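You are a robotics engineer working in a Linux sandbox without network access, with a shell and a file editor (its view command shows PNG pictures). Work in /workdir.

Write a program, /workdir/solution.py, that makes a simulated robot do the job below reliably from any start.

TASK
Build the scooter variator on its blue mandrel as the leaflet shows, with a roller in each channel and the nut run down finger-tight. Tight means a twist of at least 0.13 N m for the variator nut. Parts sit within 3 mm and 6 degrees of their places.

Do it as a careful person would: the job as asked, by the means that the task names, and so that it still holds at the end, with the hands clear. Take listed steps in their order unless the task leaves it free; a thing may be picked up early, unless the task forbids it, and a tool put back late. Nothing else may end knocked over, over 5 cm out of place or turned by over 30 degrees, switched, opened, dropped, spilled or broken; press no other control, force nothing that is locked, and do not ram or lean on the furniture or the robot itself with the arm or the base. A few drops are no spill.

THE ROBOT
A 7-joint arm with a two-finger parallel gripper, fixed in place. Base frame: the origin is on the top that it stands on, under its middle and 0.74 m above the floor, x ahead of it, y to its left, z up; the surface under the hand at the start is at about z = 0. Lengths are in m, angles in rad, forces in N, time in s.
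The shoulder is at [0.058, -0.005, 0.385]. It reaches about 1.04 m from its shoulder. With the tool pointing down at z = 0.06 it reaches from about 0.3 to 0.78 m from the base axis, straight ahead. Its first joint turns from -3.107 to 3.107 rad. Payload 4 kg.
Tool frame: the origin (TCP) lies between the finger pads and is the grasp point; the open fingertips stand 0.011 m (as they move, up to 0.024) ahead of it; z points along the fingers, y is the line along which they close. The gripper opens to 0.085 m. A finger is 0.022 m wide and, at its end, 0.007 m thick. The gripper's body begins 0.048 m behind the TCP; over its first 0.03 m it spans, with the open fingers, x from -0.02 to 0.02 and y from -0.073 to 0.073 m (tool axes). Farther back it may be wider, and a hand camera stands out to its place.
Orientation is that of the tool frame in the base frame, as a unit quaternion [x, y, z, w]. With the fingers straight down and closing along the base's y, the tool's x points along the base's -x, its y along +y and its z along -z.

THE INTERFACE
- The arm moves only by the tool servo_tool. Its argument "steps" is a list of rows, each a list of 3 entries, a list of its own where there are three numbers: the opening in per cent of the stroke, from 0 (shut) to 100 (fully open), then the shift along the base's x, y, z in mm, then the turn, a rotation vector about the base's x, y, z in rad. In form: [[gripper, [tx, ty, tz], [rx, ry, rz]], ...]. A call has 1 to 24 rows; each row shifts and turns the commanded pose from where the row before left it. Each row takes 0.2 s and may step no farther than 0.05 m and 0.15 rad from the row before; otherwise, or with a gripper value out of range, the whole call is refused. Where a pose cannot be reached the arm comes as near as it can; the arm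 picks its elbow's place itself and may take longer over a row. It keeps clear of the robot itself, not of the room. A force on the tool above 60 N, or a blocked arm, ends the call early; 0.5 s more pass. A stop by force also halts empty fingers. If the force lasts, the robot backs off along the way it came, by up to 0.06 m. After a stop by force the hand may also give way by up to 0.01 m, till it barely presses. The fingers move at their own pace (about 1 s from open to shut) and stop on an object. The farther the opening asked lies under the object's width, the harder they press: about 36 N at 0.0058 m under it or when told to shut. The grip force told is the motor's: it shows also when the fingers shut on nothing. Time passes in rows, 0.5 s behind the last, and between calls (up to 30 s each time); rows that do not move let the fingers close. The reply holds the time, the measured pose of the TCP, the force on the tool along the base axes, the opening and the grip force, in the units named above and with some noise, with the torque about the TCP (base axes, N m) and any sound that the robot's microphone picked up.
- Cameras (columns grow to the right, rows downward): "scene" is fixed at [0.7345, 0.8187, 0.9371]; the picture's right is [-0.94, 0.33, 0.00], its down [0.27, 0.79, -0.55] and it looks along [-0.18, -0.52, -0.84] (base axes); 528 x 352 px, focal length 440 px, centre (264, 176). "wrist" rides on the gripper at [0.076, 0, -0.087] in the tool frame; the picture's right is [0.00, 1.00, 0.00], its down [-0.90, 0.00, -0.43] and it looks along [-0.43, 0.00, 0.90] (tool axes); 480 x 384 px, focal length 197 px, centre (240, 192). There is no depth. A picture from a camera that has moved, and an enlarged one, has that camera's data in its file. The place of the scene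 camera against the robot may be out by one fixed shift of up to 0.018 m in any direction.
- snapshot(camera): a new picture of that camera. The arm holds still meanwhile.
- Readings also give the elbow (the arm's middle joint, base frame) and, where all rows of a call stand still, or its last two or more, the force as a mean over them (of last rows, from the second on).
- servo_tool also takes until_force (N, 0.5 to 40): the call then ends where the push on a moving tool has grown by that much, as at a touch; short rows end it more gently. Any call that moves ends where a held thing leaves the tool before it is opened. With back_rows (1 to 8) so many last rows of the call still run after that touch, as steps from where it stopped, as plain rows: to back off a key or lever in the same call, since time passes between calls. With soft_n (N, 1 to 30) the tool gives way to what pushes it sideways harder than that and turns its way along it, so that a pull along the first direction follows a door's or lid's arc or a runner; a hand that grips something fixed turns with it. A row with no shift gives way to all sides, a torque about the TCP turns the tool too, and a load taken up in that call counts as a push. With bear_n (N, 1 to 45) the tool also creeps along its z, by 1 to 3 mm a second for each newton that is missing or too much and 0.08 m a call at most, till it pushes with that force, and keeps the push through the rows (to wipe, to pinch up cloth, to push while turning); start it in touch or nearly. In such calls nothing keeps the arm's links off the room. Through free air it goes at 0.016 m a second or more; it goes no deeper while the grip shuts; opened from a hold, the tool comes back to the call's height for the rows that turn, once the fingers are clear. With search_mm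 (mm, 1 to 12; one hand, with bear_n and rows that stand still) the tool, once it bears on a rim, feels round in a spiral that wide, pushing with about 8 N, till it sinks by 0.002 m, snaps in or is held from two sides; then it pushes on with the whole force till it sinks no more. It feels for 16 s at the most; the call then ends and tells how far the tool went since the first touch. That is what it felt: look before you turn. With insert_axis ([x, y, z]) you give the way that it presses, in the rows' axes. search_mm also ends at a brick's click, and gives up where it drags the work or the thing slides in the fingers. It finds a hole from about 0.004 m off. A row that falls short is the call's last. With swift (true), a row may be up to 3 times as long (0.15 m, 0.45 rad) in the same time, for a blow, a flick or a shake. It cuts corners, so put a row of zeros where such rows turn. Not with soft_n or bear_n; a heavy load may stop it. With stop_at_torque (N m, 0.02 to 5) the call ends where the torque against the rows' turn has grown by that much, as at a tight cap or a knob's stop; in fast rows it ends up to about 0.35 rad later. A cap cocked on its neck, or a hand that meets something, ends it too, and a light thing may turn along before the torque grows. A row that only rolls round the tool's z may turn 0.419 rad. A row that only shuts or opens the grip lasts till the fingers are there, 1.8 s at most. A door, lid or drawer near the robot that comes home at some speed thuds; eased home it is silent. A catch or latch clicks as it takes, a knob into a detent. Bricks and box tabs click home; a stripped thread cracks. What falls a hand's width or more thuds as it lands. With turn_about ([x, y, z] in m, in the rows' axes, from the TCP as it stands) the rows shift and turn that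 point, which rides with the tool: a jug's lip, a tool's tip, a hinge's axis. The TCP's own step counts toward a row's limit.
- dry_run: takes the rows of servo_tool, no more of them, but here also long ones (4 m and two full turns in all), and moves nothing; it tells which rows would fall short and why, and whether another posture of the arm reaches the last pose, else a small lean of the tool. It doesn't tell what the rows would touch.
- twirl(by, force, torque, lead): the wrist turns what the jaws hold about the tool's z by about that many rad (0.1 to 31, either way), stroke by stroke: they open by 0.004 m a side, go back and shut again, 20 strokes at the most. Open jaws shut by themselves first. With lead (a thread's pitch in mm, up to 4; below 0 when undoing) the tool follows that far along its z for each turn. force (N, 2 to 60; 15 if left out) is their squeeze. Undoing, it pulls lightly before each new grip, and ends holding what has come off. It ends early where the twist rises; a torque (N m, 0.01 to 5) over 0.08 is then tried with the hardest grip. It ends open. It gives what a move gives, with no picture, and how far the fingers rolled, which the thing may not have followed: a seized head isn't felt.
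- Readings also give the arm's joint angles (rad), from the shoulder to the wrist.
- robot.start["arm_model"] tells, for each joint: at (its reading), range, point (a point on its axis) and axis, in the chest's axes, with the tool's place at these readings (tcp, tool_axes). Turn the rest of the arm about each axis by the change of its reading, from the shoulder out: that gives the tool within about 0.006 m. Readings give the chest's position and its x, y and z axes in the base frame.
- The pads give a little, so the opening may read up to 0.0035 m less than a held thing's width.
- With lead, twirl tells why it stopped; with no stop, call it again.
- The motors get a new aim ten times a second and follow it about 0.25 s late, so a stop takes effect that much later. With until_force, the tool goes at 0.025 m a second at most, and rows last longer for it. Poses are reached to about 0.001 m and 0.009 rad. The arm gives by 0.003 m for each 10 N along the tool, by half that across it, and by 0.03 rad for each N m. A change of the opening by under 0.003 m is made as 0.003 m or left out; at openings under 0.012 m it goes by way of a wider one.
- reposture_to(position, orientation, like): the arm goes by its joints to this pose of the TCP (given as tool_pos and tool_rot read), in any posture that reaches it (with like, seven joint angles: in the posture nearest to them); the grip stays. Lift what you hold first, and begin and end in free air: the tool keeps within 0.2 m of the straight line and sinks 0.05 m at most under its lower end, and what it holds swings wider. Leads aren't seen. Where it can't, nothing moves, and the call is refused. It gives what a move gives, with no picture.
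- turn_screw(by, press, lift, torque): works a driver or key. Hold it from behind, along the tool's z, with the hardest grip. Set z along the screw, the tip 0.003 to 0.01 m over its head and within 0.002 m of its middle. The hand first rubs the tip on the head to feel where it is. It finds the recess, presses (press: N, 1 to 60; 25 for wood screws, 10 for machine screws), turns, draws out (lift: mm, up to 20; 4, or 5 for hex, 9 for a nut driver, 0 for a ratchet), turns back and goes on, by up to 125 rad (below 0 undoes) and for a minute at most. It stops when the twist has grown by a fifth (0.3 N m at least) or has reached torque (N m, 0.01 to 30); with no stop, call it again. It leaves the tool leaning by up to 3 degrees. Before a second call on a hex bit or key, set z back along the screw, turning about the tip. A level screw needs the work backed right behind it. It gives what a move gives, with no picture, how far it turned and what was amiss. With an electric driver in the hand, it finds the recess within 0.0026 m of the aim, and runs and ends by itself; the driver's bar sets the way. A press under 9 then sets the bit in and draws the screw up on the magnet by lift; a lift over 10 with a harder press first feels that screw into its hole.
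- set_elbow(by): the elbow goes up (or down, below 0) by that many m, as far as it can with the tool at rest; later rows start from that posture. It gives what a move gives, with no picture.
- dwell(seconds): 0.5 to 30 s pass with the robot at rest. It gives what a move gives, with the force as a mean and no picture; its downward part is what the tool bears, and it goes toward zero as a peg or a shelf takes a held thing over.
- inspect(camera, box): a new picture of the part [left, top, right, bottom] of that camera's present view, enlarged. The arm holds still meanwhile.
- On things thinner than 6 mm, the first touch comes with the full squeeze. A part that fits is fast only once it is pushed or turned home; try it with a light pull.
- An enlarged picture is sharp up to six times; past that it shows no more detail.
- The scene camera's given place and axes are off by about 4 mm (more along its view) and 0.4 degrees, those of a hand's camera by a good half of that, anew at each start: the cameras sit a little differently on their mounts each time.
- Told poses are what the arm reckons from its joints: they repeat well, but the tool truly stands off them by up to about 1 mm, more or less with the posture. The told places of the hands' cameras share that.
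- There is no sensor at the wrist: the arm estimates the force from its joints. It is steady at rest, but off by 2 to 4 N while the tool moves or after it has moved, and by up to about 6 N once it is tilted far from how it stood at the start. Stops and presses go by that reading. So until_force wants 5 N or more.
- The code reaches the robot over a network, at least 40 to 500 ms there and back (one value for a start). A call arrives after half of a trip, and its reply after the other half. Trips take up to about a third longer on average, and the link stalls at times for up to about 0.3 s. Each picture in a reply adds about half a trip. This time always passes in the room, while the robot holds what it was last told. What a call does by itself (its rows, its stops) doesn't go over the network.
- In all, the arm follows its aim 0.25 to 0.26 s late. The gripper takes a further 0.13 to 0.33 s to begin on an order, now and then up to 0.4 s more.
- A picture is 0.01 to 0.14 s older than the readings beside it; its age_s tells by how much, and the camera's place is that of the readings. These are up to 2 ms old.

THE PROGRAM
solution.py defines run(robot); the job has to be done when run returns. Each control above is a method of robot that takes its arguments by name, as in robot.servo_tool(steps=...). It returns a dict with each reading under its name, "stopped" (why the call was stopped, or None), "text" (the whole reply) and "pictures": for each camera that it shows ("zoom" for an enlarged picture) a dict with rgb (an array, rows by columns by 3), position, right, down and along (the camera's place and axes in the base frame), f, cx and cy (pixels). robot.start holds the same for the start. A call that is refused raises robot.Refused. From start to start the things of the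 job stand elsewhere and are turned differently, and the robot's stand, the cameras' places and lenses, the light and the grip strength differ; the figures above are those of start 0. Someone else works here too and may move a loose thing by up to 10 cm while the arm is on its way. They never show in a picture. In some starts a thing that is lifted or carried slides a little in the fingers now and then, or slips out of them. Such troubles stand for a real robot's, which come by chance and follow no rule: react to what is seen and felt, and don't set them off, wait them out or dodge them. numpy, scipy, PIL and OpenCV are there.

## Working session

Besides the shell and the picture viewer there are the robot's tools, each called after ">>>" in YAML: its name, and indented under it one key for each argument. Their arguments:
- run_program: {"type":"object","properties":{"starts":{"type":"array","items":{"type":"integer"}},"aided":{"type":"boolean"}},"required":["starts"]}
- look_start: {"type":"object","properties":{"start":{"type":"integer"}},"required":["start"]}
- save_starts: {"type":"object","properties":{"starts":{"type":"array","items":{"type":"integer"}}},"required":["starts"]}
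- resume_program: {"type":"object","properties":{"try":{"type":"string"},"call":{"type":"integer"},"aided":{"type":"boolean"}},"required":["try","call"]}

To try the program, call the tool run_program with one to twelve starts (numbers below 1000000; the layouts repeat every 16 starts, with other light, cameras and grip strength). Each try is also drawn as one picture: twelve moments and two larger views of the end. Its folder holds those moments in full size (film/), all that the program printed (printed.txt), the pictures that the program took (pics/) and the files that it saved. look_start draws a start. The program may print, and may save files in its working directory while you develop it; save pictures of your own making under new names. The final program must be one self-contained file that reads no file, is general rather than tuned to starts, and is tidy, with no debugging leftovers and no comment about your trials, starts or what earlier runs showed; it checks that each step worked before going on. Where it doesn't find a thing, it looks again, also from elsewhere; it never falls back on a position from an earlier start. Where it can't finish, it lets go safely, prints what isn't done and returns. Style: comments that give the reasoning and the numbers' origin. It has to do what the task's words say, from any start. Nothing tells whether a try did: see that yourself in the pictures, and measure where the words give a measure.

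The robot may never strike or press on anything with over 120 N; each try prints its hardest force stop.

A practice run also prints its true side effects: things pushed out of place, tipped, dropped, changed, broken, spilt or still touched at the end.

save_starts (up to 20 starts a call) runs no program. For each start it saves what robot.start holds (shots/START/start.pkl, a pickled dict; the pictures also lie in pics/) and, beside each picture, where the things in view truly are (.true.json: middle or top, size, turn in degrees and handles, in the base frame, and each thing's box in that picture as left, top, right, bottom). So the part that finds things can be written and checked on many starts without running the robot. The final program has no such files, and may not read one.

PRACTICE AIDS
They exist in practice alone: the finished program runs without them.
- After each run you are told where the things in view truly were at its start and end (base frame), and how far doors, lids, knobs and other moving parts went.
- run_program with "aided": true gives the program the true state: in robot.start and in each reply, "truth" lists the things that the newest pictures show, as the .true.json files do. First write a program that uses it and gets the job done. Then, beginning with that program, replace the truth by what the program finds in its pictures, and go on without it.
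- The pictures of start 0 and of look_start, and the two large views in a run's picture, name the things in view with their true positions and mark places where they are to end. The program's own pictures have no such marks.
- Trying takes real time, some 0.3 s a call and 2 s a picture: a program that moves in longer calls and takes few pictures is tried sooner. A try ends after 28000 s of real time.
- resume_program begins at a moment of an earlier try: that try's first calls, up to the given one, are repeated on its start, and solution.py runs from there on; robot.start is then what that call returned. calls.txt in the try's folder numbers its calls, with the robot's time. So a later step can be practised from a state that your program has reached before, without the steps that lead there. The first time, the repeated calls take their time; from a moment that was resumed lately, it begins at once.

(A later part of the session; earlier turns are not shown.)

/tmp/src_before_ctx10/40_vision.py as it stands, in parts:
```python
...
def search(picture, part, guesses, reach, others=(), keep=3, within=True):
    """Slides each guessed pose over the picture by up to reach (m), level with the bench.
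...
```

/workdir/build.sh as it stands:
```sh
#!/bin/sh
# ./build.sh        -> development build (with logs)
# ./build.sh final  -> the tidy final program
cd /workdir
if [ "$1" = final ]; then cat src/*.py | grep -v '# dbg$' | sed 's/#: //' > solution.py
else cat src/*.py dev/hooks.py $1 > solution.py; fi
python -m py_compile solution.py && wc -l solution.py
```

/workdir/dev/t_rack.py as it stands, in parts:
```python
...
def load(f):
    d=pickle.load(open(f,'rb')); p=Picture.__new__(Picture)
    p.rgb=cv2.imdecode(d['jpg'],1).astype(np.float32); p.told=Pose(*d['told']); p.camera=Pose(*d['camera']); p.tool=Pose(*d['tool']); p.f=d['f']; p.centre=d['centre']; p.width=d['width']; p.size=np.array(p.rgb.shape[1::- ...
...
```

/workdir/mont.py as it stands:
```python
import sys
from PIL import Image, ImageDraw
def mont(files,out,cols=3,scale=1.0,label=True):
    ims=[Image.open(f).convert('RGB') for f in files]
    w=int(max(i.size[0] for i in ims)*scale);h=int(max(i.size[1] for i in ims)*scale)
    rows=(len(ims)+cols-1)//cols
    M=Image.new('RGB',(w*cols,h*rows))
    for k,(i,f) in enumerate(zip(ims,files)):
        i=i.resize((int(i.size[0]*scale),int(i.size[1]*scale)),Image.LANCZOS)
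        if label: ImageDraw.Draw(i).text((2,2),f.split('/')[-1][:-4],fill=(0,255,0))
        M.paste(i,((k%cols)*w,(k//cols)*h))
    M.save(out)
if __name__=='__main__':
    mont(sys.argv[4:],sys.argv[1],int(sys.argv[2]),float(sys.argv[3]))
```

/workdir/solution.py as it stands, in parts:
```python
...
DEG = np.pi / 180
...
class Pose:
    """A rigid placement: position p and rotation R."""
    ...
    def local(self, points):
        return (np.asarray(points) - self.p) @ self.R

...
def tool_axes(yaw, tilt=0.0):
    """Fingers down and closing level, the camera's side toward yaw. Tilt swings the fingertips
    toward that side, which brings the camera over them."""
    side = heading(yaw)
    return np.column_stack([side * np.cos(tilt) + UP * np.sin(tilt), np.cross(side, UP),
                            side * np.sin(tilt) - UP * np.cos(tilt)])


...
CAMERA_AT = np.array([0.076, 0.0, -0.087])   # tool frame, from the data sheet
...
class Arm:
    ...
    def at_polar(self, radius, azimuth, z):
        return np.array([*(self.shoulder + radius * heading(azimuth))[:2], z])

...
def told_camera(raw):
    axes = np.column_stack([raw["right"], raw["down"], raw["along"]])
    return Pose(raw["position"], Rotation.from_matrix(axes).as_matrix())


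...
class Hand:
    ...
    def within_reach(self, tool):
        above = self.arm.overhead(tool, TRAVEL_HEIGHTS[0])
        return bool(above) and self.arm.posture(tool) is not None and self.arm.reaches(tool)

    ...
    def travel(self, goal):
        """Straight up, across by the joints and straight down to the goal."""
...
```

View /workdir/pics/verify_rollers2.png

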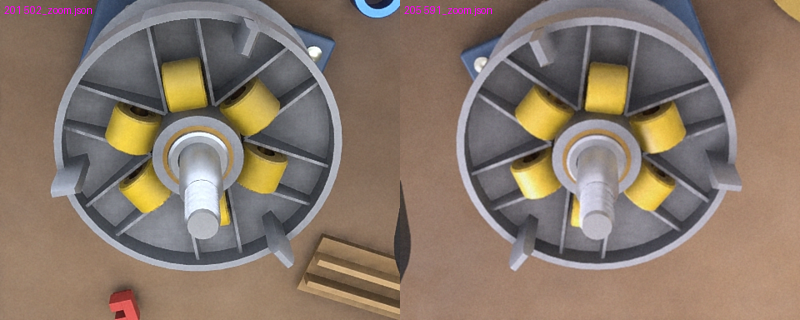

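>>> run_program:
  starts: [212,213,214,215,228,229,230,231,216,217,220,223]
  aided: false

```text
start 212: the program ran to its end; ended at 1467 s after 837 calls; force stops 0; side effects: none; picture: runs/057_start212/film.png
truly, at the start (base frame, m): starter dog middle [0.195, 0.645, 0.005], turned 29.0 degrees; finned drive face middle [0.161, 0.768, 0.016], turned 5.0 degrees; copper shim middle [0.203, 0.468, 0.015], turned -103.0 degrees; long drive boss middle [0.339, 0.706, 0.018], turned 136.0 degrees; sliding face middle [0.402, 0.81, 0.021], turned -75.0 degrees; roller weight middle [0.351, 0.647, 0.01], turned -90.0 degrees; roller weight middle [0.477, 0.533, 0.01], turned -38.0 degrees; roller weight middle [0.382, 0.581, 0.01], turned 33.0 degrees; roller weight middle [0.205, 0.586, 0.01], turned -120.0 degrees; roller weight middle [0.472, 0.588, 0.008], turned -98.0 degrees; roller weight middle [0.282, 0.288, 0.01], turned 153.0 degrees; ramp plate middle [0.325, 0.445, 0.009], turned -125.0 degrees; slide guide middle [0.428, 0.292, 0.008], turned 103.0 degrees; slide guide middle [0.364, 0.311, 0.008], turned -65.0 degrees; slide guide middle [0.233, 0.291, 0.008], turned 31.0 degrees; spacer collar middle [0.131, 0.431, 0.006], turned -179.0 degrees
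truly, at the end (base frame, m): finned drive face middle [0.295, 0.6, 0.05], turned -14.0 degrees; sliding face middle [0.295, 0.6, 0.088], turned -89.0 degrees; ramp plate middle [0.295, 0.6, 0.106], turned -89.0 degrees; slide guide middle [0.273, 0.559, 0.102], turned -119.0 degrees; slide guide middle [0.271, 0.641, 0.102], turned 121.0 degrees; slide guide middle [0.343, 0.602, 0.102], turned 1.0 degrees; spacer collar middle [0.295, 0.6, 0.121], turned 149.0 degrees; steel washer middle [0.295, 0.601, 0.128], turned -123.0 degrees; variator nut middle [0.295, 0.6, 0.136], turned 68.0 degrees; shim rest middle [0.196, 0.439, 0.007], turned -103.0 degrees; roller holder middle [0.435, 0.605, 0.004], turned -90.0 degrees; variator leaflet middle [0.614, 0.535, 0.133], turned -90.0 degrees
The variator is built and its nut is tight.

start 213: the program ran to its end; ended at 1428 s after 765 calls; force stops 0; side effects: none; picture: runs/057_start213/film.png
truly, at the start (base frame, m): starter dog middle [0.717, 0.278, 0.005], turned 146.0 degrees; finned drive face middle [0.647, 0.521, 0.016], turned 29.0 degrees; copper shim middle [0.456, 0.205, 0.015], turned -132.0 degrees; long drive boss middle [0.53, 0.367, 0.018], turned -154.0 degrees; sliding face middle [0.878, 0.291, 0.021], turned 161.0 degrees; roller weight middle [0.67, 0.141, 0.01], turned 136.0 degrees; roller weight middle [0.852, 0.169, 0.01], turned 163.0 degrees; roller weight middle [0.716, 0.181, 0.01], turned 46.0 degrees; roller weight middle [0.738, 0.041, 0.01], turned 142.0 degrees; roller weight middle [0.528, 0.246, 0.01], turned -178.0 degrees; roller weight middle [0.665, 0.317, 0.01], turned -80.0 degrees; ramp plate middle [0.536, 0.086, 0.009], turned -162.0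 degrees; slide guide middle [0.466, 0.284, 0.008], turned 117.0 degrees; slide guide middle [0.349, 0.1, 0.008], turned -43.0 degrees; slide guide middle [0.486, -0.063, 0.008], turned -160.0 degrees; spacer collar middle [0.364, 0.216, 0.006], turned -16.0 degrees
truly, at the end (base frame, m): finned drive face middle [0.633, 0.216, 0.05], turned -3.0 degrees; sliding face middle [0.633, 0.216, 0.088], turned 104.0 degrees; ramp plate middle [0.633, 0.216, 0.106], turned -136.0 degrees; slide guide middle [0.646, 0.261, 0.102], turned 74.0 degrees; slide guide middle [0.588, 0.204, 0.102], turned -165.0 degrees; slide guide middle [0.666, 0.182, 0.102], turned -46.0 degrees; spacer collar middle [0.633, 0.216, 0.121], turned -24.0 degrees; steel washer middle [0.633, 0.216, 0.128], turned -161.0 degrees; variator nut middle [0.633, 0.216, 0.136], turned -101.0 degrees; shim rest middle [0.436, 0.183, 0.007], turned -132.0 degrees; roller holder middle [0.735, 0.12, 0.004], turned -135.0 degrees; variator leaflet middle [0.844, -0.035, 0.133], turned -137.0 degrees
The variator is built and its nut is tight.

start 214: the program ran to its end; ended at 1400 s after 737 calls; force stops 0; side effects: none; picture: runs/057_start214/film.png
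truly, at the start (base frame, m): starter dog middle [0.44, 0.304, 0.005], turned 135.0 degrees; finned drive face middle [0.571, 0.369, 0.016], turned -43.0 degrees; copper shim middle [0.329, 0.124, 0.015], turned -139.0 degrees; long drive boss middle [0.326, 0.222, 0.018], turned 108.0 degrees; sliding face middle [0.722, 0.215, 0.021], turned 50.0 degrees; roller weight middle [0.456, -0.113, 0.01], turned 68.0 degrees; roller weight middle [0.438, 0.209, 0.01], turned -145.0 degrees; roller weight middle [0.406, 0.177, 0.01], turned -149.0 degrees; roller weight middle [0.518, 0.254, 0.01], turned 86.0 degrees; roller weight middle [0.405, 0.255, 0.01], turned -69.0 degrees; roller weight middle [0.603, 0.19, 0.01], turned 154.0 degrees; ramp plate middle [0.392, 0.013, 0.009], turned -116.0 degrees; slide guide middle [0.25, 0.272, 0.008], turned 8.0 degrees; slide guide middle [0.26, -0.018, 0.008], turned 17.0 degrees; slide guide middle [0.49, -0.076, 0.008], turned -43.0 degrees; spacer collar middle [0.176, 0.051, 0.006], turned 88.0 degrees
truly, at the end (base frame, m): finned drive face middle [0.492, 0.145, 0.05], turned -19.0 degrees; sliding face middle [0.491, 0.145, 0.088], turned 105.0 degrees; ramp plate middle [0.491, 0.145, 0.106], turned -135.0 degrees; slide guide middle [0.504, 0.191, 0.102], turned 75.0 degrees; slide guide middle [0.525, 0.112, 0.102], turned -45.0 degrees; slide guide middle [0.446, 0.133, 0.102], turned -165.0 degrees; spacer collar middle [0.492, 0.145, 0.121], turned 80.0 degrees; steel washer middle [0.492, 0.145, 0.128], turned -168.0 degrees; variator nut middle [0.491, 0.145, 0.136], turned -102.0 degrees; shim rest middle [0.306, 0.105, 0.007], turned -139.0 degrees; roller holder middle [0.594, 0.049, 0.004],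 turned -135.0 degrees; variator leaflet middle [0.685, -0.104, 0.133], turned -135.0 degrees
The variator is built and its nut is tight.

start 215: the program ran to its end; ended at 1647 s after 826 calls; force stops 0; side effects: none; picture: runs/057_start215/film.png
truly, at the start (base frame, m): starter dog middle [0.323, 0.614, 0.005], turned 94.0 degrees; finned drive face middle [0.064, 0.722, 0.016], turned 31.0 degrees; copper shim middle [0.105, 0.419, 0.015], turned -67.0 degrees; long drive boss middle [0.223, 0.358, 0.018], turned 47.0 degrees; sliding face middle [0.286, 0.736, 0.021], turned 155.0 degrees; roller weight middle [0.406, 0.709, 0.01], turned -92.0 degrees; roller weight middle [0.316, 0.547, 0.01], turned 17.0 degrees; roller weight middle [0.381, 0.411, 0.017], turned 120.0 degrees; roller weight middle [0.372, 0.22, 0.01], turned 161.0 degrees; roller weight middle [0.285, 0.389, 0.01], turned 66.0 degrees; roller weight middle [0.431, 0.483, 0.01], turned 32.0 degrees; ramp plate middle [0.09, 0.541, 0.009], turned -35.0 degrees; slide guide middle [0.302, 0.473, 0.008], turned -134.0 degrees; slide guide middle [0.364, 0.329, 0.008], turned -140.0 degrees; slide guide middle [0.435, 0.443, 0.008], turned -7.0 degrees; spacer collar middle [0.289, 0.264, 0.006], turned 14.0 degrees
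truly, at the end (base frame, m): finned drive face middle [0.245, 0.5, 0.05], turned 71.0 degrees; sliding face middle [0.245, 0.5, 0.088], turned 150.0 degrees; ramp plate middle [0.245, 0.5, 0.106], turned -90.0 degrees; slide guide middle [0.222, 0.54, 0.102], turned 119.0 degrees; slide guide middle [0.292, 0.5, 0.102], turned 0.0 degrees; slide guide middle [0.222, 0.46, 0.102], turned -120.0 degrees; spacer collar middle [0.245, 0.5, 0.121], turned 15.0 degrees; steel washer middle [0.245, 0.5, 0.128], turned -90.0 degrees; variator nut middle [0.245, 0.5, 0.136], turned 65.0 degrees; shim rest middle [0.116, 0.391, 0.007], turned -67.0 degrees; roller holder middle [0.385, 0.505, 0.004], turned -90.0 degrees
roller: it slipped out
ramp plate: it slipped out
nut: the fingers met something
The variator is built and its nut is tight.

start 228: the program ran to its end; ended at 1800 s after 893 calls; force stops 0; side effects: none; picture: runs/057_start228/film.png
truly, at the start (base frame, m): starter dog middle [0.195, 0.645, 0.005], turned 29.0 degrees; finned drive face middle [0.16, 0.768, 0.016], turned 5.0 degrees; copper shim middle [0.203, 0.468, 0.015], turned -103.0 degrees; long drive boss middle [0.338, 0.706, 0.018], turned 136.0 degrees; sliding face middle [0.401, 0.81, 0.021], turned -75.0 degrees; roller weight middle [0.351, 0.647, 0.01], turned -90.0 degrees; roller weight middle [0.477, 0.533, 0.01], turned -38.0 degrees; roller weight middle [0.381, 0.581, 0.01], turned 33.0 degrees; roller weight middle [0.205, 0.586, 0.01], turned -120.0 degrees; roller weight middle [0.472, 0.588, 0.008], turned -98.0 degrees; roller weight middle [0.282, 0.288, 0.01], turned 153.0 degrees; ramp plate middle [0.325, 0.445, 0.009], turned -125.0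 degrees; slide guide middle [0.427, 0.292, 0.008], turned 103.0 degrees; slide guide middle [0.364, 0.311, 0.008], turned -65.0 degrees; slide guide middle [0.233, 0.291, 0.008], turned 31.0 degrees; spacer collar middle [0.13, 0.431, 0.006], turned -179.0 degrees
truly, at the end (base frame, m): finned drive face middle [0.295, 0.6, 0.05], turned -15.0 degrees; sliding face middle [0.295, 0.601, 0.088], turned -90.0 degrees; ramp plate middle [0.295, 0.6, 0.106], turned -90.0 degrees; slide guide middle [0.271, 0.56, 0.102], turned -120.0 degrees; slide guide middle [0.271, 0.641, 0.102], turned 120.0 degrees; slide guide middle [0.342, 0.601, 0.102], turned 0.0 degrees; spacer collar middle [0.295, 0.6, 0.121], turned 152.0 degrees; steel washer middle [0.295, 0.599, 0.128], turned -120.0 degrees; variator nut middle [0.295, 0.6, 0.136], turned 62.0 degrees; shim rest middle [0.196, 0.439, 0.007], turned -103.0 degrees; roller holder middle [0.434, 0.606, 0.004], turned -90.0 degrees; variator leaflet middle [0.614, 0.535, 0.133], turned -90.0 degrees
roller: the fingers met something
roller: the fingers met something
The variator is built and its nut is tight.

start 229: the program ran to its end; ended at 1494 s after 757 calls; force stops 0; side effects: none; picture: runs/057_start229/film.png
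truly, at the start (base frame, m): starter dog middle [0.717, 0.278, 0.005], turned 146.0 degrees; finned drive face middle [0.647, 0.521, 0.016], turned 29.0 degrees; copper shim middle [0.456, 0.205, 0.015], turned -132.0 degrees; long drive boss middle [0.53, 0.367, 0.018], turned -154.0 degrees; sliding face middle [0.878, 0.291, 0.021], turned 161.0 degrees; roller weight middle [0.67, 0.141, 0.01], turned 136.0 degrees; roller weight middle [0.852, 0.169, 0.01], turned 163.0 degrees; roller weight middle [0.716, 0.18, 0.01], turned 46.0 degrees; roller weight middle [0.738, 0.041, 0.01], turned 142.0 degrees; roller weight middle [0.528, 0.246, 0.01], turned -178.0 degrees; roller weight middle [0.665, 0.317, 0.01], turned -80.0 degrees; ramp plate middle [0.536, 0.086, 0.009], turned -162.0 degrees; slide guide middle [0.466, 0.284, 0.008], turned 117.0 degrees; slide guide middle [0.349, 0.1, 0.008], turned -43.0 degrees; slide guide middle [0.486, -0.063, 0.008], turned -160.0 degrees; spacer collar middle [0.364, 0.216, 0.006], turned -16.0 degrees
truly, at the end (base frame, m): finned drive face middle [0.633, 0.216, 0.05], turned -6.0 degrees; sliding face middle [0.633, 0.216, 0.088], turned 104.0 degrees; ramp plate middle [0.633, 0.216, 0.106], turned -136.0 degrees; slide guide middle [0.646, 0.261, 0.102], turned 74.0 degrees; slide guide middle [0.588, 0.205, 0.102], turned -165.0 degrees; slide guide middle [0.665, 0.182, 0.102], turned -46.0 degrees; spacer collar middle [0.633, 0.216, 0.121], turned -27.0 degrees; steel washer middle [0.633, 0.216, 0.128], turned -166.0 degrees; variator nut middle [0.633, 0.216, 0.136], turned -101.0 degrees; shim rest middle [0.436, 0.183, 0.007], turned -132.0 degrees; roller holder middle [0.735, 0.12, 0.004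], turned -135.0 degrees
The variator is built and its nut is tight.

start 230: the program ran to its end; ended at 1673 s after 774 calls; force stops 0; side effects: none; picture: runs/057_start230/film.png
truly, at the start (base frame, m): starter dog middle [0.44, 0.304, 0.005], turned 135.0 degrees; finned drive face middle [0.571, 0.369, 0.016], turned -43.0 degrees; copper shim middle [0.329, 0.124, 0.015], turned -139.0 degrees; long drive boss middle [0.326, 0.222, 0.018], turned 108.0 degrees; sliding face middle [0.722, 0.215, 0.021], turned 50.0 degrees; roller weight middle [0.456, -0.113, 0.01], turned 68.0 degrees; roller weight middle [0.438, 0.209, 0.01], turned -145.0 degrees; roller weight middle [0.406, 0.177, 0.01], turned -149.0 degrees; roller weight middle [0.518, 0.254, 0.01], turned 86.0 degrees; roller weight middle [0.405, 0.255, 0.01], turned -69.0 degrees; roller weight middle [0.603, 0.19, 0.01], turned 154.0 degrees; ramp plate middle [0.392, 0.013, 0.009], turned -116.0 degrees; slide guide middle [0.25, 0.272, 0.008], turned 8.0 degrees; slide guide middle [0.26, -0.018, 0.008], turned 17.0 degrees; slide guide middle [0.49, -0.076, 0.008], turned -43.0 degrees; spacer collar middle [0.176, 0.051, 0.006], turned 88.0 degrees
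truly, at the end (base frame, m): finned drive face middle [0.491, 0.145, 0.05], turned -21.0 degrees; sliding face middle [0.491, 0.145, 0.088], turned 105.0 degrees; ramp plate middle [0.491, 0.145, 0.106], turned -135.0 degrees; slide guide middle [0.504, 0.19, 0.102], turned 75.0 degrees; slide guide middle [0.524, 0.112, 0.102], turned -45.0 degrees; slide guide middle [0.446, 0.133, 0.102], turned -165.0 degrees; spacer collar middle [0.491, 0.145, 0.121], turned 71.0 degrees; steel washer middle [0.492, 0.145, 0.128], turned -154.0 degrees; variator nut middle [0.491, 0.145, 0.136], turned -104.0 degrees; shim rest middle [0.306, 0.105, 0.007], turned -139.0 degrees; roller holder middle [0.594, 0.049, 0.004], turned -135.0 degrees; variator leaflet middle [0.685, -0.104, 0.133], turned -135.0 degrees
sliding face: it slipped out
ramp plate: it slipped out
slide guide: it slipped out
The variator is built and its nut is tight.

start 231: the program ran to its end; ended at 1364 s after 777 calls; force stops 0; side effects: none; picture: runs/057_start231/film.png
truly, at the start (base frame, m): starter dog middle [0.323, 0.614, 0.005], turned 94.0 degrees; finned drive face middle [0.064, 0.722, 0.016], turned 31.0 degrees; copper shim middle [0.105, 0.419, 0.015], turned -67.0 degrees; long drive boss middle [0.223, 0.358, 0.018], turned 47.0 degrees; sliding face middle [0.286, 0.736, 0.021], turned 155.0 degrees; roller weight middle [0.406, 0.709, 0.01], turned -92.0 degrees; roller weight middle [0.316, 0.547, 0.01], turned 17.0 degrees; roller weight middle [0.381, 0.411, 0.017], turned 120.0 degrees; roller weight middle [0.372, 0.22, 0.01], turned 161.0 degrees; roller weight middle [0.285, 0.389, 0.01], turned 66.0 degrees; roller weight middle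 [0.431, 0.483, 0.01], turned 32.0 degrees; ramp plate middle [0.09, 0.541, 0.009], turned -35.0 degrees; slide guide middle [0.302, 0.473, 0.008], turned -134.0 degrees; slide guide middle [0.364, 0.329, 0.008], turned -140.0 degrees; slide guide middle [0.435, 0.443, 0.008], turned -7.0 degrees; spacer collar middle [0.289, 0.264, 0.006], turned 14.0 degrees
truly, at the end (base frame, m): finned drive face middle [0.245, 0.5, 0.05], turned 11.0 degrees; sliding face middle [0.245, 0.5, 0.088], turned 150.0 degrees; ramp plate middle [0.245, 0.5, 0.106], turned -90.0 degrees; slide guide middle [0.221, 0.46, 0.102], turned -120.0 degrees; slide guide middle [0.292, 0.5, 0.102], turned 0.0 degrees; slide guide middle [0.221, 0.541, 0.102], turned 119.0 degrees; spacer collar middle [0.245, 0.5, 0.121], turned 22.0 degrees; steel washer middle [0.245, 0.501, 0.128], turned -122.0 degrees; variator nut middle [0.245, 0.5, 0.136], turned 1.0 degrees; shim rest middle [0.116, 0.391, 0.007], turned -67.0 degrees; roller holder middle [0.385, 0.505, 0.004], turned -90.0 degrees
The variator is built and its nut is tight.

start 216: the program ran to its end; ended at 1334 s after 731 calls; force stops 0; side effects: none; picture: runs/057_start216/film.png
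truly, at the start (base frame, m): starter dog middle [0.32, 0.549, 0.005], turned -54.0 degrees; finned drive face middle [0.002, 0.67, 0.016], turned 77.0 degrees; copper shim middle [0.136, 0.378, 0.015], turned -116.0 degrees; long drive boss middle [0.045, 0.532, 0.018], turned 50.0 degrees; sliding face middle [0.33, 0.714, 0.021], turned -75.0 degrees; roller weight middle [0.1, 0.579, 0.01], turned -140.0 degrees; roller weight middle [0.205, 0.687, 0.01], turned 138.0 degrees; roller weight middle [0.18, 0.64, 0.01], turned 1.0 degrees; roller weight middle [0.164, 0.592, 0.01], turned 54.0 degrees; roller weight middle [0.428, 0.567, 0.01], turned 42.0 degrees; roller weight middle [0.382, 0.245, 0.01], turned -148.0 degrees; ramp plate middle [0.282, 0.367, 0.009], turned 86.0 degrees; slide guide middle [0.377, 0.305, 0.008], turned 139.0 degrees; slide guide middle [0.184, 0.445, 0.008], turned 58.0 degrees; slide guide middle [0.296, 0.255, 0.008], turned 169.0 degrees; spacer collar middle [0.214, 0.267, 0.006], turned 98.0 degrees
truly, at the end (base frame, m): finned drive face middle [0.245, 0.5, 0.05], turned 56.0 degrees; sliding face middle [0.245, 0.5, 0.088], turned -89.0 degrees; ramp plate middle [0.245, 0.5, 0.106], turned 152.0 degrees; slide guide middle [0.223, 0.459, 0.102], turned -119.0 degrees; slide guide middle [0.22, 0.541, 0.102], turned 121.0 degrees; slide guide middle [0.292, 0.502, 0.102], turned 1.0 degrees; spacer collar middle [0.245, 0.5, 0.121], turned 110.0 degrees; steel washer middle [0.244, 0.5, 0.128], turned -109.0 degrees; variator nut middle [0.245, 0.5, 0.136], turned 123.0 degrees; shim rest middle [0.123, 0.351, 0.007], turned -116.0 degrees; roller holder middle [0.385, 0.505, 0.004], turned -90.0 degrees; variator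 leaflet middle [0.556, 0.499, 0.133], turned -91.0 degrees
The variator is built and its nut is tight.

start 217: the program ran to its end; ended at 1556 s after 726 calls; force stops 0; side effects: none; picture: runs/057_start217/film.png
truly, at the start (base frame, m): starter dog middle [0.633, 0.453, 0.005], turned 58.0 degrees; finned drive face middle [0.763, 0.407, 0.016], turned 61.0 degrees; copper shim middle [0.478, 0.187, 0.015], turned -136.0 degrees; long drive boss middle [0.749, 0.21, 0.018], turned 152.0 degrees; sliding face middle [0.872, 0.283, 0.021], turned 109.0 degrees; roller weight middle [0.681, 0.052, 0.017], turned 152.0 degrees; roller weight middle [0.521, 0.39, 0.01], turned -2.0 degrees; roller weight middle [0.568, 0.306, 0.01], turned 167.0 degrees; roller weight middle [0.612, 0.344, 0.01], turned 89.0 degrees; roller weight middle [0.617, 0.009, 0.01], turned 165.0 degrees; roller weight middle [0.393, 0.042, 0.01], turned -132.0 degrees; ramp plate middle [0.53, 0.074, 0.009], turned 119.0 degrees; slide guide middle [0.519, 0.318, 0.008], turned 79.0 degrees; slide guide middle [0.753, 0.056, 0.008], turned -89.0 degrees; slide guide middle [0.403, 0.328, 0.008], turned -169.0 degrees; spacer collar middle [0.636, 0.112, 0.006], turned 113.0 degrees
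truly, at the end (base frame, m): finned drive face middle [0.633, 0.215, 0.05], turned 56.0 degrees; sliding face middle [0.633, 0.216, 0.088], turned 105.0 degrees; ramp plate middle [0.633, 0.216, 0.106], turned 105.0 degrees; slide guide middle [0.645, 0.261, 0.102], turned 75.0 degrees; slide guide middle [0.588, 0.204, 0.102], turned -165.0 degrees; slide guide middle [0.667, 0.183, 0.102], turned -45.0 degrees; spacer collar middle [0.633, 0.216, 0.121], turned 36.0 degrees; steel washer middle [0.634, 0.216, 0.128], turned -167.0 degrees; variator nut middle [0.633, 0.216, 0.136], turned -167.0 degrees; shim rest middle [0.456, 0.166, 0.007], turned -136.0 degrees; roller holder middle [0.731, 0.109, 0.004], turned -135.0 degrees; variator leaflet middle [0.864, -0.014, 0.133], turned -136.0 degrees
The variator is built and its nut is tight.

start 220: the program ran to its end; ended at 46 s after 27 calls; force stops 0; side effects: none; picture: runs/057_start220/film.png
truly, at the start (base frame, m): starter dog middle [0.095, 0.624, 0.005], turned 75.0 degrees; finned drive face middle [0.233, 0.798, 0.016], turned -92.0 degrees; copper shim middle [0.198, 0.409, 0.015], turned -84.0 degrees; long drive boss middle [0.116, 0.707, 0.018], turned 158.0 degrees; sliding face middle [0.408, 0.774, 0.021], turned -112.0 degrees; roller weight middle [0.457, 0.402, 0.01], turned 52.0 degrees; roller weight middle [0.177, 0.601, 0.01], turned -18.0 degrees; roller weight middle [0.445, 0.479, 0.015], turned -2.0 degrees; roller weight middle [0.359, 0.599, 0.01], turned -142.0 degrees; roller weight middle [0.247, 0.222, 0.01], turned -138.0 degrees; roller weight middle [0.198, 0.558, 0.01], turned 24.0 degrees; ramp plate middle [0.325, 0.395, 0.009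], turned -125.0 degrees; slide guide middle [0.117, 0.346, 0.008], turned 145.0 degrees; slide guide middle [0.107, 0.409, 0.008], turned -146.0 degrees; slide guide middle [0.378, 0.247, 0.008], turned -54.0 degrees; spacer collar middle [0.308, 0.277, 0.006], turned -163.0 degrees
truly, at the end (base frame, m): starter dog middle [0.095, 0.624, 0.005], turned 75.0 degrees; finned drive face middle [0.233, 0.798, 0.016], turned -92.0 degrees; copper shim middle [0.198, 0.409, 0.015], turned -84.0 degrees; long drive boss middle [0.116, 0.707, 0.018], turned 158.0 degrees; sliding face middle [0.408, 0.774, 0.021], turned -112.0 degrees; roller weight middle [0.457, 0.402, 0.01], turned 52.0 degrees; roller weight middle [0.177, 0.601, 0.01], turned -18.0 degrees; roller weight middle [0.445, 0.479, 0.015], turned -2.0 degrees; roller weight middle [0.359, 0.599, 0.01], turned -142.0 degrees; roller weight middle [0.247, 0.222, 0.01], turned -138.0 degrees; roller weight middle [0.198, 0.558, 0.01], turned 24.0 degrees; ramp plate middle [0.325, 0.395, 0.009], turned -125.0 degrees; slide guide middle [0.117, 0.346, 0.008], turned 145.0 degrees; slide guide middle [0.107, 0.409, 0.008], turned -146.0 degrees; slide guide middle [0.378, 0.247, 0.008], turned -54.0 degrees; spacer collar middle [0.308, 0.277, 0.006], turned -163.0 degrees
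Not finished: the mandrel wasn't found. Still to do: fit the starter dog, fit the finned drive face, fit the copper shim, fit the drive boss, fit the sliding face, fit the roller, fit the roller, fit the roller, fit the roller, fit the roller, fit the roller, fit the ramp plate, fit the slide guide, fit the slide guide, fit the slide guide, fit the spacer collar, fit the washer, fit the nut, run the nut down.

start 223: the program ran to its end; ended at 1631 s after 834 calls; force stops 0; side effects: none; picture: runs/057_start223/film.png
truly, at the start (base frame, m): starter dog middle [0.554, 0.242, 0.005], turned -36.0 degrees; finned drive face middle [0.548, 0.404, 0.016], turned 152.0 degrees; copper shim middle [0.336, 0.225, 0.015], turned -120.0 degrees; long drive boss middle [0.455, -0.025, 0.018], turned 134.0 degrees; sliding face middle [0.729, 0.269, 0.021], turned -128.0 degrees; roller weight middle [0.393, 0.106, 0.01], turned -49.0 degrees; roller weight middle [0.403, 0.04, 0.01], turned -6.0 degrees; roller weight middle [0.622, 0.0, 0.01], turned -142.0 degrees; roller weight middle [0.522, -0.025, 0.008], turned -20.0 degrees; roller weight middle [0.302, 0.05, 0.01], turned 130.0 degrees; roller weight middle [0.403, 0.187, 0.01], turned 36.0 degrees; ramp plate middle [0.428, 0.284, 0.009], turned 47.0 degrees; slide guide middle [0.285, 0.098, 0.008], turned -37.0 degrees; slide guide middle [0.282, -0.015, 0.008], turned 18.0 degrees; slide guide middle [0.406, -0.045, 0.008], turned -37.0 degrees; spacer collar middle [0.246, -0.075, 0.006], turned -20.0 degrees
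truly, at the end (base frame, m): finned drive face middle [0.491, 0.145, 0.05], turned 175.0 degrees; sliding face middle [0.492, 0.145, 0.088], turned -15.0 degrees; ramp plate middle [0.492, 0.145, 0.106], turned -14.0 degrees; slide guide middle [0.504, 0.19, 0.102], turned 75.0 degrees; slide guide middle [0.447, 0.132, 0.102], turned -165.0 degrees; slide guide middle [0.526, 0.111, 0.102], turned -45.0 degrees; spacer collar middle [0.492, 0.145, 0.121], turned -31.0 degrees; steel washer middle [0.491, 0.145, 0.128], turned -156.0 degrees; variator nut middle [0.491, 0.145, 0.136], turned 16.0 degrees; shim rest middle [0.321, 0.199, 0.007], turned -120.0 degrees; roller holder middle [0.603, 0.079, 0.004], turned -138.0 degrees; variator leaflet middle [0.708, -0.1, 0.133], turned -134.0 degrees
roller: it slipped out
The variator is built and its nut is tight.
```

```bash
cd /workdir; cat runs/057_start220/calls.txt | tr '\n' ';'; ls runs/057_start220/pics; python mont.py pics/m220.png 4 0.8 runs/057_start220/pics/*_zoom.png runs/057_start220/film/00_0s.png
```

```text
1 0.2 s dry_run;2 8.6 s reposture_to;3 9.0 s inspect;4 9.6 s dry_run;5 11.8 s reposture_to;6 12.2 s inspect;7 12.9 s dry_run;8 16.2 s reposture_to;9 16.6 s inspect;10 17.2 s dry_run;11 19.2 s reposture_to;12 19.6 s inspect;13 20.3 s dry_run;14 25.3 s reposture_to;15 25.8 s inspect;16 26.4 s dry_run;17 29.0 s reposture_to;18 29.4 s inspect;19 30.1 s dry_run;20 32.3 s reposture_to;21 32.7 s inspect;22 33.4 s dry_run;23 36.9 s reposture_to;24 37.4 s inspect;25 38.0 s dry_run;26 45.3 s reposture_to;27 45.7 s inspect;000_scene.json
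000_scene.png
000_wrist.json
000_wrist.png
004_zoom.json
004_zoom.png
007_zoom.json
007_zoom.png
011_zoom.json
011_zoom.png
014_zoom.json
014_zoom.png
018_zoom.json
018_zoom.png
021_zoom.json
021_zoom.png
025_zoom.json
025_zoom.png
028_zoom.json
028_zoom.png
033_zoom.json
033_zoom.png
```

View /workdir/pics/m220.png

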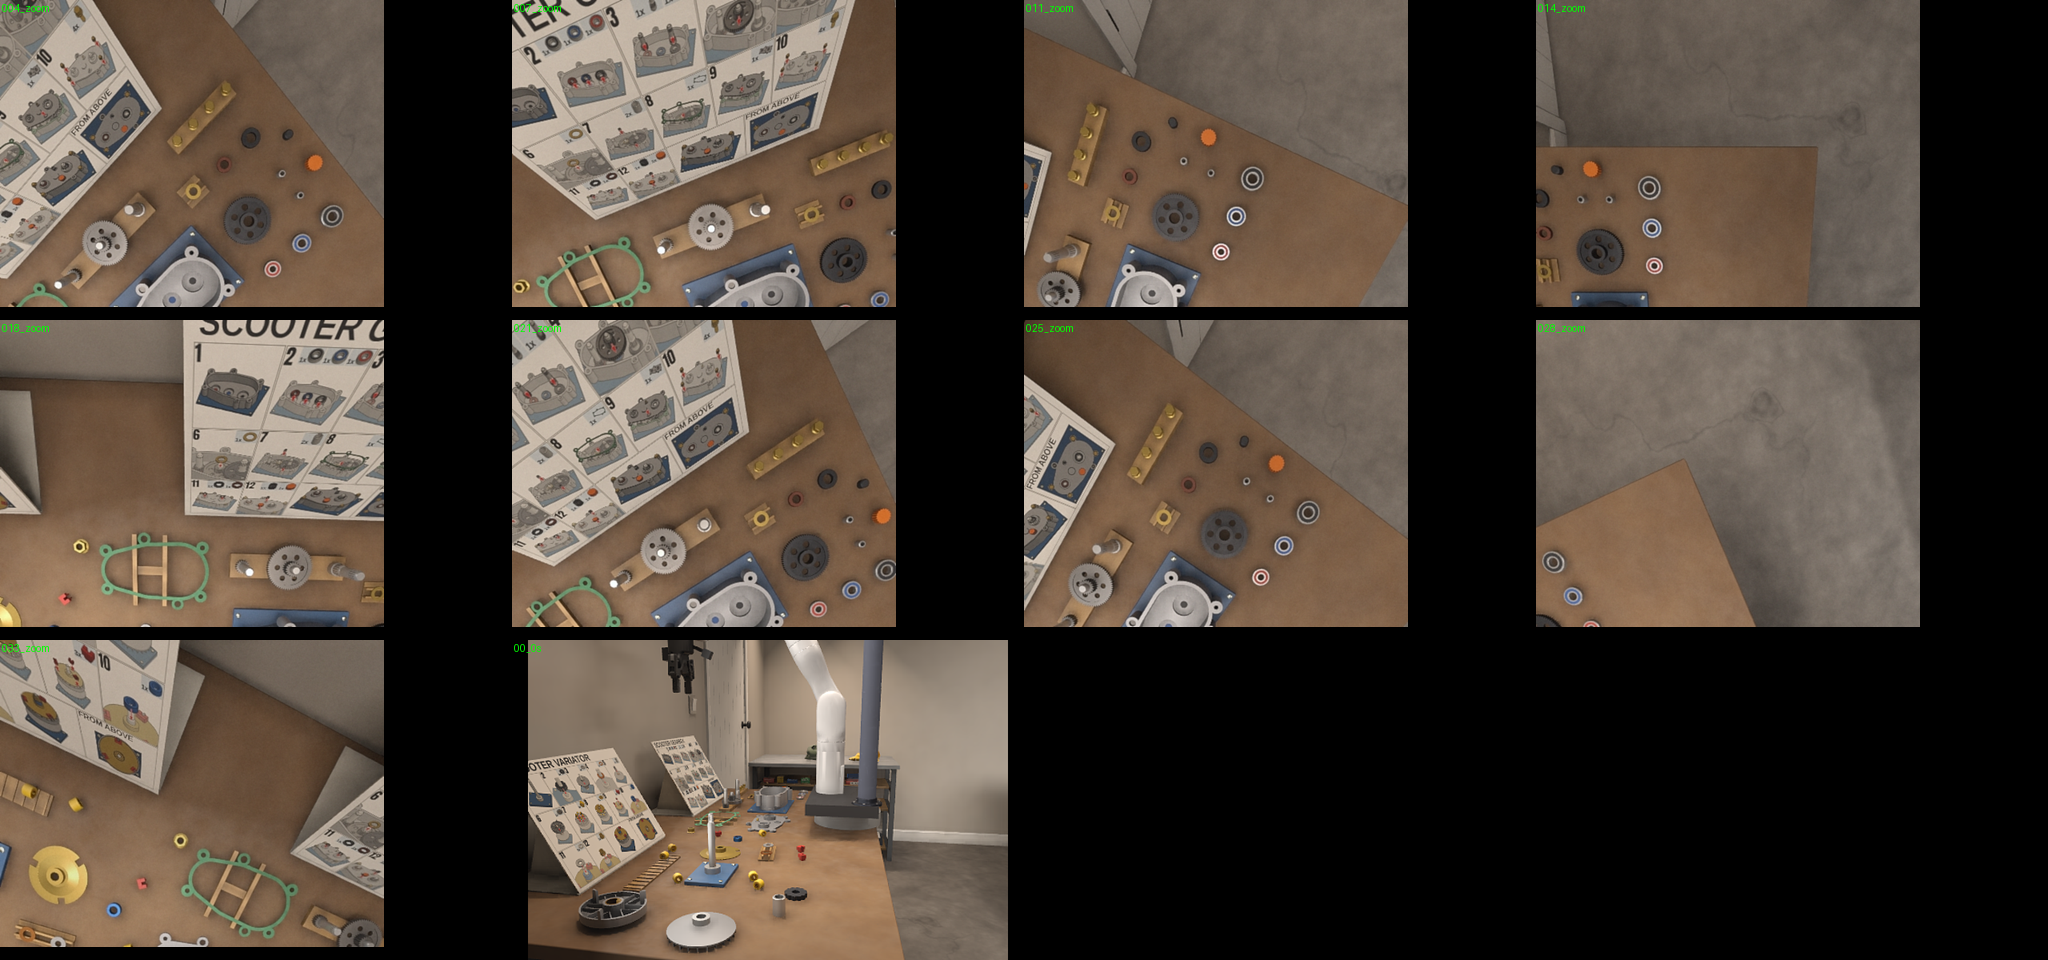

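```bash
cd /workdir && cat > dev/aims.py <<'EOF'
import glob, json, re, numpy as np
AX = {8:(.245,.5),9:(.633,.2155),10:(.527,.18),11:(.633,.2155),12:(.295,.55),13:(.295,.6),14:(.295,.55),15:(.492,.145),0:(.633,.2155),1:(.633,.2155),2:(.295,.55),3:(.633,.2155),4:(.295,.6),5:(.633,.2155),6:(.492,.145),7:(.245,.5)}
seen = {}
for f in glob.glob('runs/*/pics/000_scene.json') + glob.glob('shots/*/pics/*scene.json'):
    s = int(re.search(r'(?:start|shots/)(\d+)', f).group(1))
    j = json.load(open(f)); w = json.load(open(f.replace('scene', 'wrist')))
    if 'along' in j: seen[s] = j, w
rows = []
sh = np.array([.06, 0])
for s, (j, w) in sorted(seen.items()):
    p, a = np.array(j['position']), np.array(j['along'])
    m = np.array(AX[s % 16]); am = np.arctan2(*(m - sh)[::-1])
    def az(z):
        q = (p - a * (p[2] - z) / a[2])[:2] - sh
        return np.arctan2(q[1], q[0]) - am, np.hypot(*q)
    wp = np.array(w['position'])[:2] - sh
    d = np.array([*m, .01]) - p
    px = j['cx'] + j['f'] * (d @ j['right']) / (d @ a), j['cy'] + j['f'] * (d @ j['down']) / (d @ a)
    rows.append((s, *az(0), *az(0.1), *az(.15), np.degrees(np.arcsin(-a[2])), p[2], np.arctan2(wp[1], wp[0]) - am, *px, np.linalg.norm(d), j['f']))
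rows = np.array(rows); np.set_printoptions(precision=2, suppress=True, linewidth=160)
print(len(rows)); print('start daz0 r0 daz.1 r.1 daz.15 r.15 dip z hand_daz px py dist f')
print(rows[np.argsort(-np.abs(rows[:, 1]))][:14])
print(np.percentile(rows, [0, 5, 50, 95, 100], axis=0))
EOF
python dev/aims.py
```

```text
196
start daz0 r0 daz.1 r.1 daz.15 r.15 dip z hand_daz px py dist f
[[ 220.     -1.94    0.38   -0.33    0.27    0.1     0.46   11.77    0.36   -0.7   208.24  250.62    0.99  464.7 ]
 [ 231.     -1.2     0.24   -0.2     0.39   -0.      0.52   17.03    0.41   -0.82  262.13  236.46    0.94  412.7 ]
 [ 189.     -0.69    0.37   -0.03    0.48    0.16    0.58   18.86    0.46   -0.76  214.95  228.92    1.03  435.9 ]
 [1034.     -0.48    0.38   -0.09    0.42    0.07    0.46   31.96    0.64    0.57  243.04  225.73    1.01  436.  ]
 [1082.     -0.38    0.41   -0.08    0.44    0.06    0.47   37.16    0.71    0.2   245.7   222.75    1.03  453.6 ]
 [1078.     -0.29    0.23    0.17    0.32    0.31    0.38   33.74    0.67    0.47  203.17  216.07    1.05  428.4 ]
 [1094.      0.28    0.35    0.34    0.34    0.37    0.34   76.88    1.06    0.19  265.85  123.05    1.12  390.7 ]
 [1062.     -0.28    0.23    0.18    0.32    0.32    0.38   33.2     0.66   -0.78  202.67  216.99    1.05  427.  ]
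 [ 230.      0.27    0.36    0.32    0.39    0.34    0.4    69.55    1.03    0.77  199.59  179.55    1.09  469.4 ]
 [ 214.      0.26    0.37    0.31    0.39    0.33    0.4    74.28    1.06    0.    204.32  163.56    1.1   483.6 ]
 [   6.      0.26    0.35    0.3     0.38    0.32    0.39   76.24    1.07    0.08  201.24  178.34    1.1   467.6 ]
 [ 164.     -0.24    0.54   -0.02    0.59    0.08    0.63   36.52    0.68    0.32  247.25  214.97    1.    412.7 ]
 [  12.     -0.22    0.4     0.06    0.48    0.17    0.53   33.72    0.69   -0.32  220.31  216.58    1.09  425.7 ]
 [ 182.      0.22    0.32    0.32    0.39    0.36    0.42   52.7     0.9    -0.8   199.34  191.81    1.1   471.4 ]]
[[   0.     -1.94    0.23   -0.33    0.27   -0.12    0.34   11.77    0.36   -0.98  199.34  123.05    0.94  363.6 ]
 [   9.75   -0.18    0.36   -0.04    0.39   -0.01    0.4    37.29    0.74   -0.74  213.18  152.14    1.03  382.27]
 [1000.5     0.05    0.55    0.1     0.56    0.13    0.56   71.4     1.06    0.14  247.43  174.68    1.1   435.95]
 [1088.25    0.16    0.66    0.22    0.63    0.27    0.63   79.19    1.12    0.94  297.3   212.72    1.17  483.6 ]
 [1098.      0.28    0.73    0.34    0.68    0.37    0.66   81.69    1.36    1.14  308.84  250.62    1.46  483.6 ]]
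```

```bash
cd /workdir && cat >> dev/aims.py <<'EOF'
import collections
for R, Z in ((0.5, 0.1), (0.55, 0.1), (0.55, 0.15), (0.55, 0.05)):
    ranks, offs = collections.Counter(), []
    for s, (j, w) in seen.items():
        p, a = np.array(j['position']), np.array(j['along'])
        m = np.array(AX[s % 16]); am = np.arctan2(*(m - sh)[::-1])
        azs = sorted(np.linspace(-1.8, 1.8, 19), key=lambda t: np.linalg.norm(np.cross(np.array([.06 + R*np.cos(t), R*np.sin(t), Z]) - p, a)))
        k = next(k for k, t in enumerate(azs) if abs(t - am) < 0.35)
        ranks[k] += 1; offs.append(abs(azs[0] - am))
    print(R, Z, dict(ranks), np.percentile(offs, [50, 95, 100]))
W = np.array([[w['f'], w['cx'], w['cy'], *w['position'], *w['along']] for j, w in seen.values()])
print(np.percentile(W, [0, 5, 50, 95, 100], axis=0))
EOF
python dev/aims.py | tail -10; grep -n -A10 "def find_mandrel" src/80_job.py
```

```text
 [1098.      0.28    0.73    0.34    0.68    0.37    0.66   81.69    1.36    1.14  308.84  250.62    1.46  483.6 ]]
0.5 0.1 {0: 194, 1: 2} [0.04 0.28 0.48]
0.55 0.1 {0: 192, 1: 4} [0.04 0.28 0.48]
0.55 0.15 {0: 191, 1: 5} [0.18 0.28 0.48]
0.55 0.05 {0: 193, 2: 1, 1: 2} [0.04 0.28 2.17]
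[[196.7  240.   192.    -0.23  -0.21   0.41   0.42  -0.05  -0.9 ]
 [196.7  240.   192.    -0.15  -0.13   0.42   0.43  -0.    -0.9 ]
 [196.7  240.   192.     0.31   0.31   0.47   0.43   0.    -0.9 ]
 [196.7  240.   192.     0.46   0.46   0.52   0.43   0.    -0.9 ]
 [196.7  240.   192.     0.47   0.5    0.52   0.43   0.01  -0.9 ]]
29:    def find_mandrel(self):
30-        """Looks for the blue plate, first where the scene camera is aimed."""
31-        scene = told_camera(self.arm.robot.start["pictures"]["scene"])
32-        azimuth = self.arm.polar(scene.p - scene.R[:, 2] * scene.p[2] / scene.R[2, 2])[1]
33-        for swing in (0, 0.4, -0.4, -0.8, 0.8, 0.2, -0.2, -1.2, 1.2):
34-            R = tool_axes(azimuth + swing, 12 * DEG)
35-            tool = Pose(self.arm.at_polar(0.46, azimuth + swing, 0.52) - R @ CAMERA_AT, R)
36-            if not self.within_reach(tool):
37-                continue
38-            with suppress(Setback):
39-                self.travel(tool)
```

```bash
cd /workdir && python - <<'EOF'
import pickle, glob, numpy as np
from scipy.spatial.transform import Rotation as Ro
rows=[]
for f in glob.glob('shots/*/start.pkl'):
    s=pickle.load(open(f,'rb')); w=s['pictures']['wrist']; R=Ro.from_quat(s['tool_rot']).as_matrix()
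    rows.append([*(R.T@(np.array(w['position'])-s['tool_pos'])), *(R.T@w['along']), w['f'], *s['tool_pos'], R[2,2], *s['chest position'], *w['rgb'].shape[:2], s['width']])
np.set_printoptions(precision=3,suppress=True,linewidth=200)
print(len(rows)); print(np.percentile(rows,[0,5,50,95,100],axis=0))
EOF
```

```text
119
[[  0.075  -0.001  -0.087  -0.433  -0.003   0.901 196.7    -0.152  -0.185   0.327  -1.     -0.     -0.      0.385 384.    480.      0.085]
 [  0.075  -0.     -0.087  -0.432  -0.002   0.902 196.7    -0.069  -0.125   0.335  -1.     -0.     -0.      0.385 384.    480.      0.085]
 [  0.076  -0.     -0.087  -0.43    0.      0.903 196.7     0.396   0.316   0.381  -1.      0.      0.      0.385 384.    480.      0.085]
 [  0.076   0.     -0.087  -0.428   0.002   0.904 196.7     0.537   0.457   0.431  -1.      0.      0.      0.385 384.    480.      0.085]
 [  0.077   0.001  -0.086  -0.428   0.002   0.904 196.7     0.543   0.465   0.437  -1.      0.      0.      0.385 384.    480.      0.085]]
```

```bash
cd /workdir && python - <<'EOF'
p='src/80_job.py'; s=open(p).read()
old=s[s.index('        """Looks for the blue plate, first where the scene camera is aimed."""'):s.index('            if not self.within_reach(tool):\n                continue\n            with suppress(Setback):\n                self.travel(tool)\n            picture, cell')]
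new='''        """Looks for the blue plate all over the bench ahead, first where the scene camera is
        aimed. A picture spans about 0.8 rad round the robot, so each place is seen a few times."""
        scene = told_camera(self.arm.robot.start["pictures"]["scene"])

        def off_axis(azimuth):
            return np.linalg.norm(scene.local(self.arm.at_polar(0.5, azimuth, 0.1))[:2])

        for azimuth in sorted(np.linspace(-1.8, 1.8, 19), key=off_axis):
            R = tool_axes(azimuth, 12 * DEG)
            tool = Pose(self.arm.at_polar(0.46, azimuth, 0.52) - R @ CAMERA_AT, R)
'''
s=s.replace(old,new); open(p,'w').write(s)
EOF
./build.sh final && awk 'length>100' solution.py | wc -l && diff dev/final_v1.py solution.py; cat dev/hooks.py | head -60
```

```text
2297 solution.py
0
1878c1878,1879
<         """Looks for the blue plate, first where the scene camera is aimed."""
---
>         """Looks for the blue plate all over the bench ahead, first where the scene camera is
>         aimed. A picture spans about 0.8 rad round the robot, so each place is seen a few times."""
1880,1883c1881,1887
<         azimuth = self.arm.polar(scene.p - scene.R[:, 2] * scene.p[2] / scene.R[2, 2])[1]
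<         for swing in (0, 0.4, -0.4, -0.8, 0.8, 0.2, -0.2, -1.2, 1.2):
<             R = tool_axes(azimuth + swing, 12 * DEG)
<             tool = Pose(self.arm.at_polar(0.46, azimuth + swing, 0.52) - R @ CAMERA_AT, R)
---
> 
>         def off_axis(azimuth):
>             return np.linalg.norm(scene.local(self.arm.at_polar(0.5, azimuth, 0.1))[:2])
> 
>         for azimuth in sorted(np.linspace(-1.8, 1.8, 19), key=off_axis):
>             R = tool_axes(azimuth, 12 * DEG)
>             tool = Pose(self.arm.at_polar(0.46, azimuth, 0.52) - R @ CAMERA_AT, R)


# ---- development hooks ----
import time as _time
_N = [0]
def _fmt(x):
    if isinstance(x, np.ndarray): return '[' + ' '.join('%.1f' % v if abs(v) >= 1 or v == 0 else '%.2f' % v for v in x.ravel()) + ']'
    if isinstance(x, (float, np.floating)): return '%.3g' % x if abs(x) < 100 else '%.0f' % x
    return str(x)
def log(*a):
    with open('log.txt', 'a') as f: f.write(' '.join(_fmt(x) for x in a) + '\n')
def dbg(tag, pic, fit, others, *extra):
    import pickle
    _N[0] += 1
    name = 'd%03d_%s_%s' % (_N[0], tag, fit.part.name.split()[0] if fit else 'none')
    im = pic.rgb.astype(np.uint8).copy()
    if fit:
        P, T = visible_edges(pic, fit.part, fit.pose, others)
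        if len(P):
            px, n = edge_normals(pic, fit.pose, P, T); o, su = match_edges(pic, px, n, 3)
            for u, a, b in zip(px, o, su):
                cv2.circle(im, (int(round(u[0])), int(round(u[1]))), 1, (0, 255, 0) if b > 0.5 and abs(a) < 1.6 else (255, 0, 255), -1)
    cv2.imwrite(name + '.jpg', im[..., ::-1])
    pickle.dump(dict(jpg=cv2.imencode('.png', pic.rgb.astype(np.uint8))[1], told=(pic.told.p, pic.told.R), camera=(pic.camera.p, pic.camera.R), tool=(pic.tool.p, pic.tool.R), f=pic.f, centre=pic.centre, width=pic.width,
                     fit=fit and (fit.part.name, fit.pose.p, fit.pose.R), others=[(p.name, w.p, w.R) for p, w in others]), open(name + '.pkl', 'wb'))
    log(' ', name, *((fit.share, 'at', fit.middle / MM) if fit else ()), *extra)
def dbg_map(job):
    B = job.bench
    im = cv2.applyColorMap((np.sqrt(B.heights / WALL) * 255).astype(np.uint8), cv2.COLORMAP_JET)
    im = cv2.resize(im, None, fx=2, fy=2, interpolation=cv2.INTER_NEAREST)
    for x in B.sightings: cv2.circle(im, tuple(np.round((x.p[:2] - B.ORIGIN) / B.CELL * 2).astype(int).tolist()), int(x.kind.radius / B.CELL * 2), (255, 255, 255), 1)
    cv2.imwrite('map.png', im[::-1][60:760, 250:880])
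    log('sightings', [(s.kind.name.split()[0], int(s.p[0] / MM), int(s.p[1] / MM)) for s in B.sightings])
import pickle as _pk, zlib as _zl, io as _io
_CALLS = [0]
_call0 = Arm.call
def _call(self, control, **a):
    _CALLS[0] += 1
    return _call0(self, control, **a)
Arm.call = _call
_PARTS = {p.name: p for p in LOOKS}
def _plain(p): return (p.p, p.R)
_build0 = Job.build_in
def _build(self, part):
    B = self.bench
    st = dict(calls=_CALLS[0], n=_N[0], opening=self.arm.opening, mandrel=_plain(self.mandrel), built=[(p.name, _plain(w)) for p, w in self.built],
              mount=_plain(self.eye.mount), told=_plain(self.eye.told), raw={k: self.eye.raw[k] for k in ('f', 'cx', 'cy')}, chroma=B.chroma,
              gaps=[g.astype(np.float16) for g in B.gaps], sightings=[s.__dict__ for s in B.sightings])
    open('state_%02d.bin' % len(self.built), 'wb').write(_zl.compress(_pk.dumps(st)))
    log('STATE', len(self.built), 'call', _CALLS[0], 'told %.2f %.2f %.2f' % tuple(self.eye.told.p / MM))
    return _build0(self, part)
Job.build_in = _build
def _resume(start):
    """Goes on from the case in /workdir/cases.json whose time matches."""
    import json
    cases = json.load(open('/workdir/cases.json'))
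    case = min(cases, key=lambda c: abs(c['time'] - start['time']))
    st = _pk.loads(_zl.decompress(open(case['state'], 'rb').read()))
    first = _pk.load(open('/workdir/shots/%d/start.pkl' % (case['start'] % 16), 'rb'))
    for key in ('arm_model', 'chest position'): start.setdefault(key, first[key])
```

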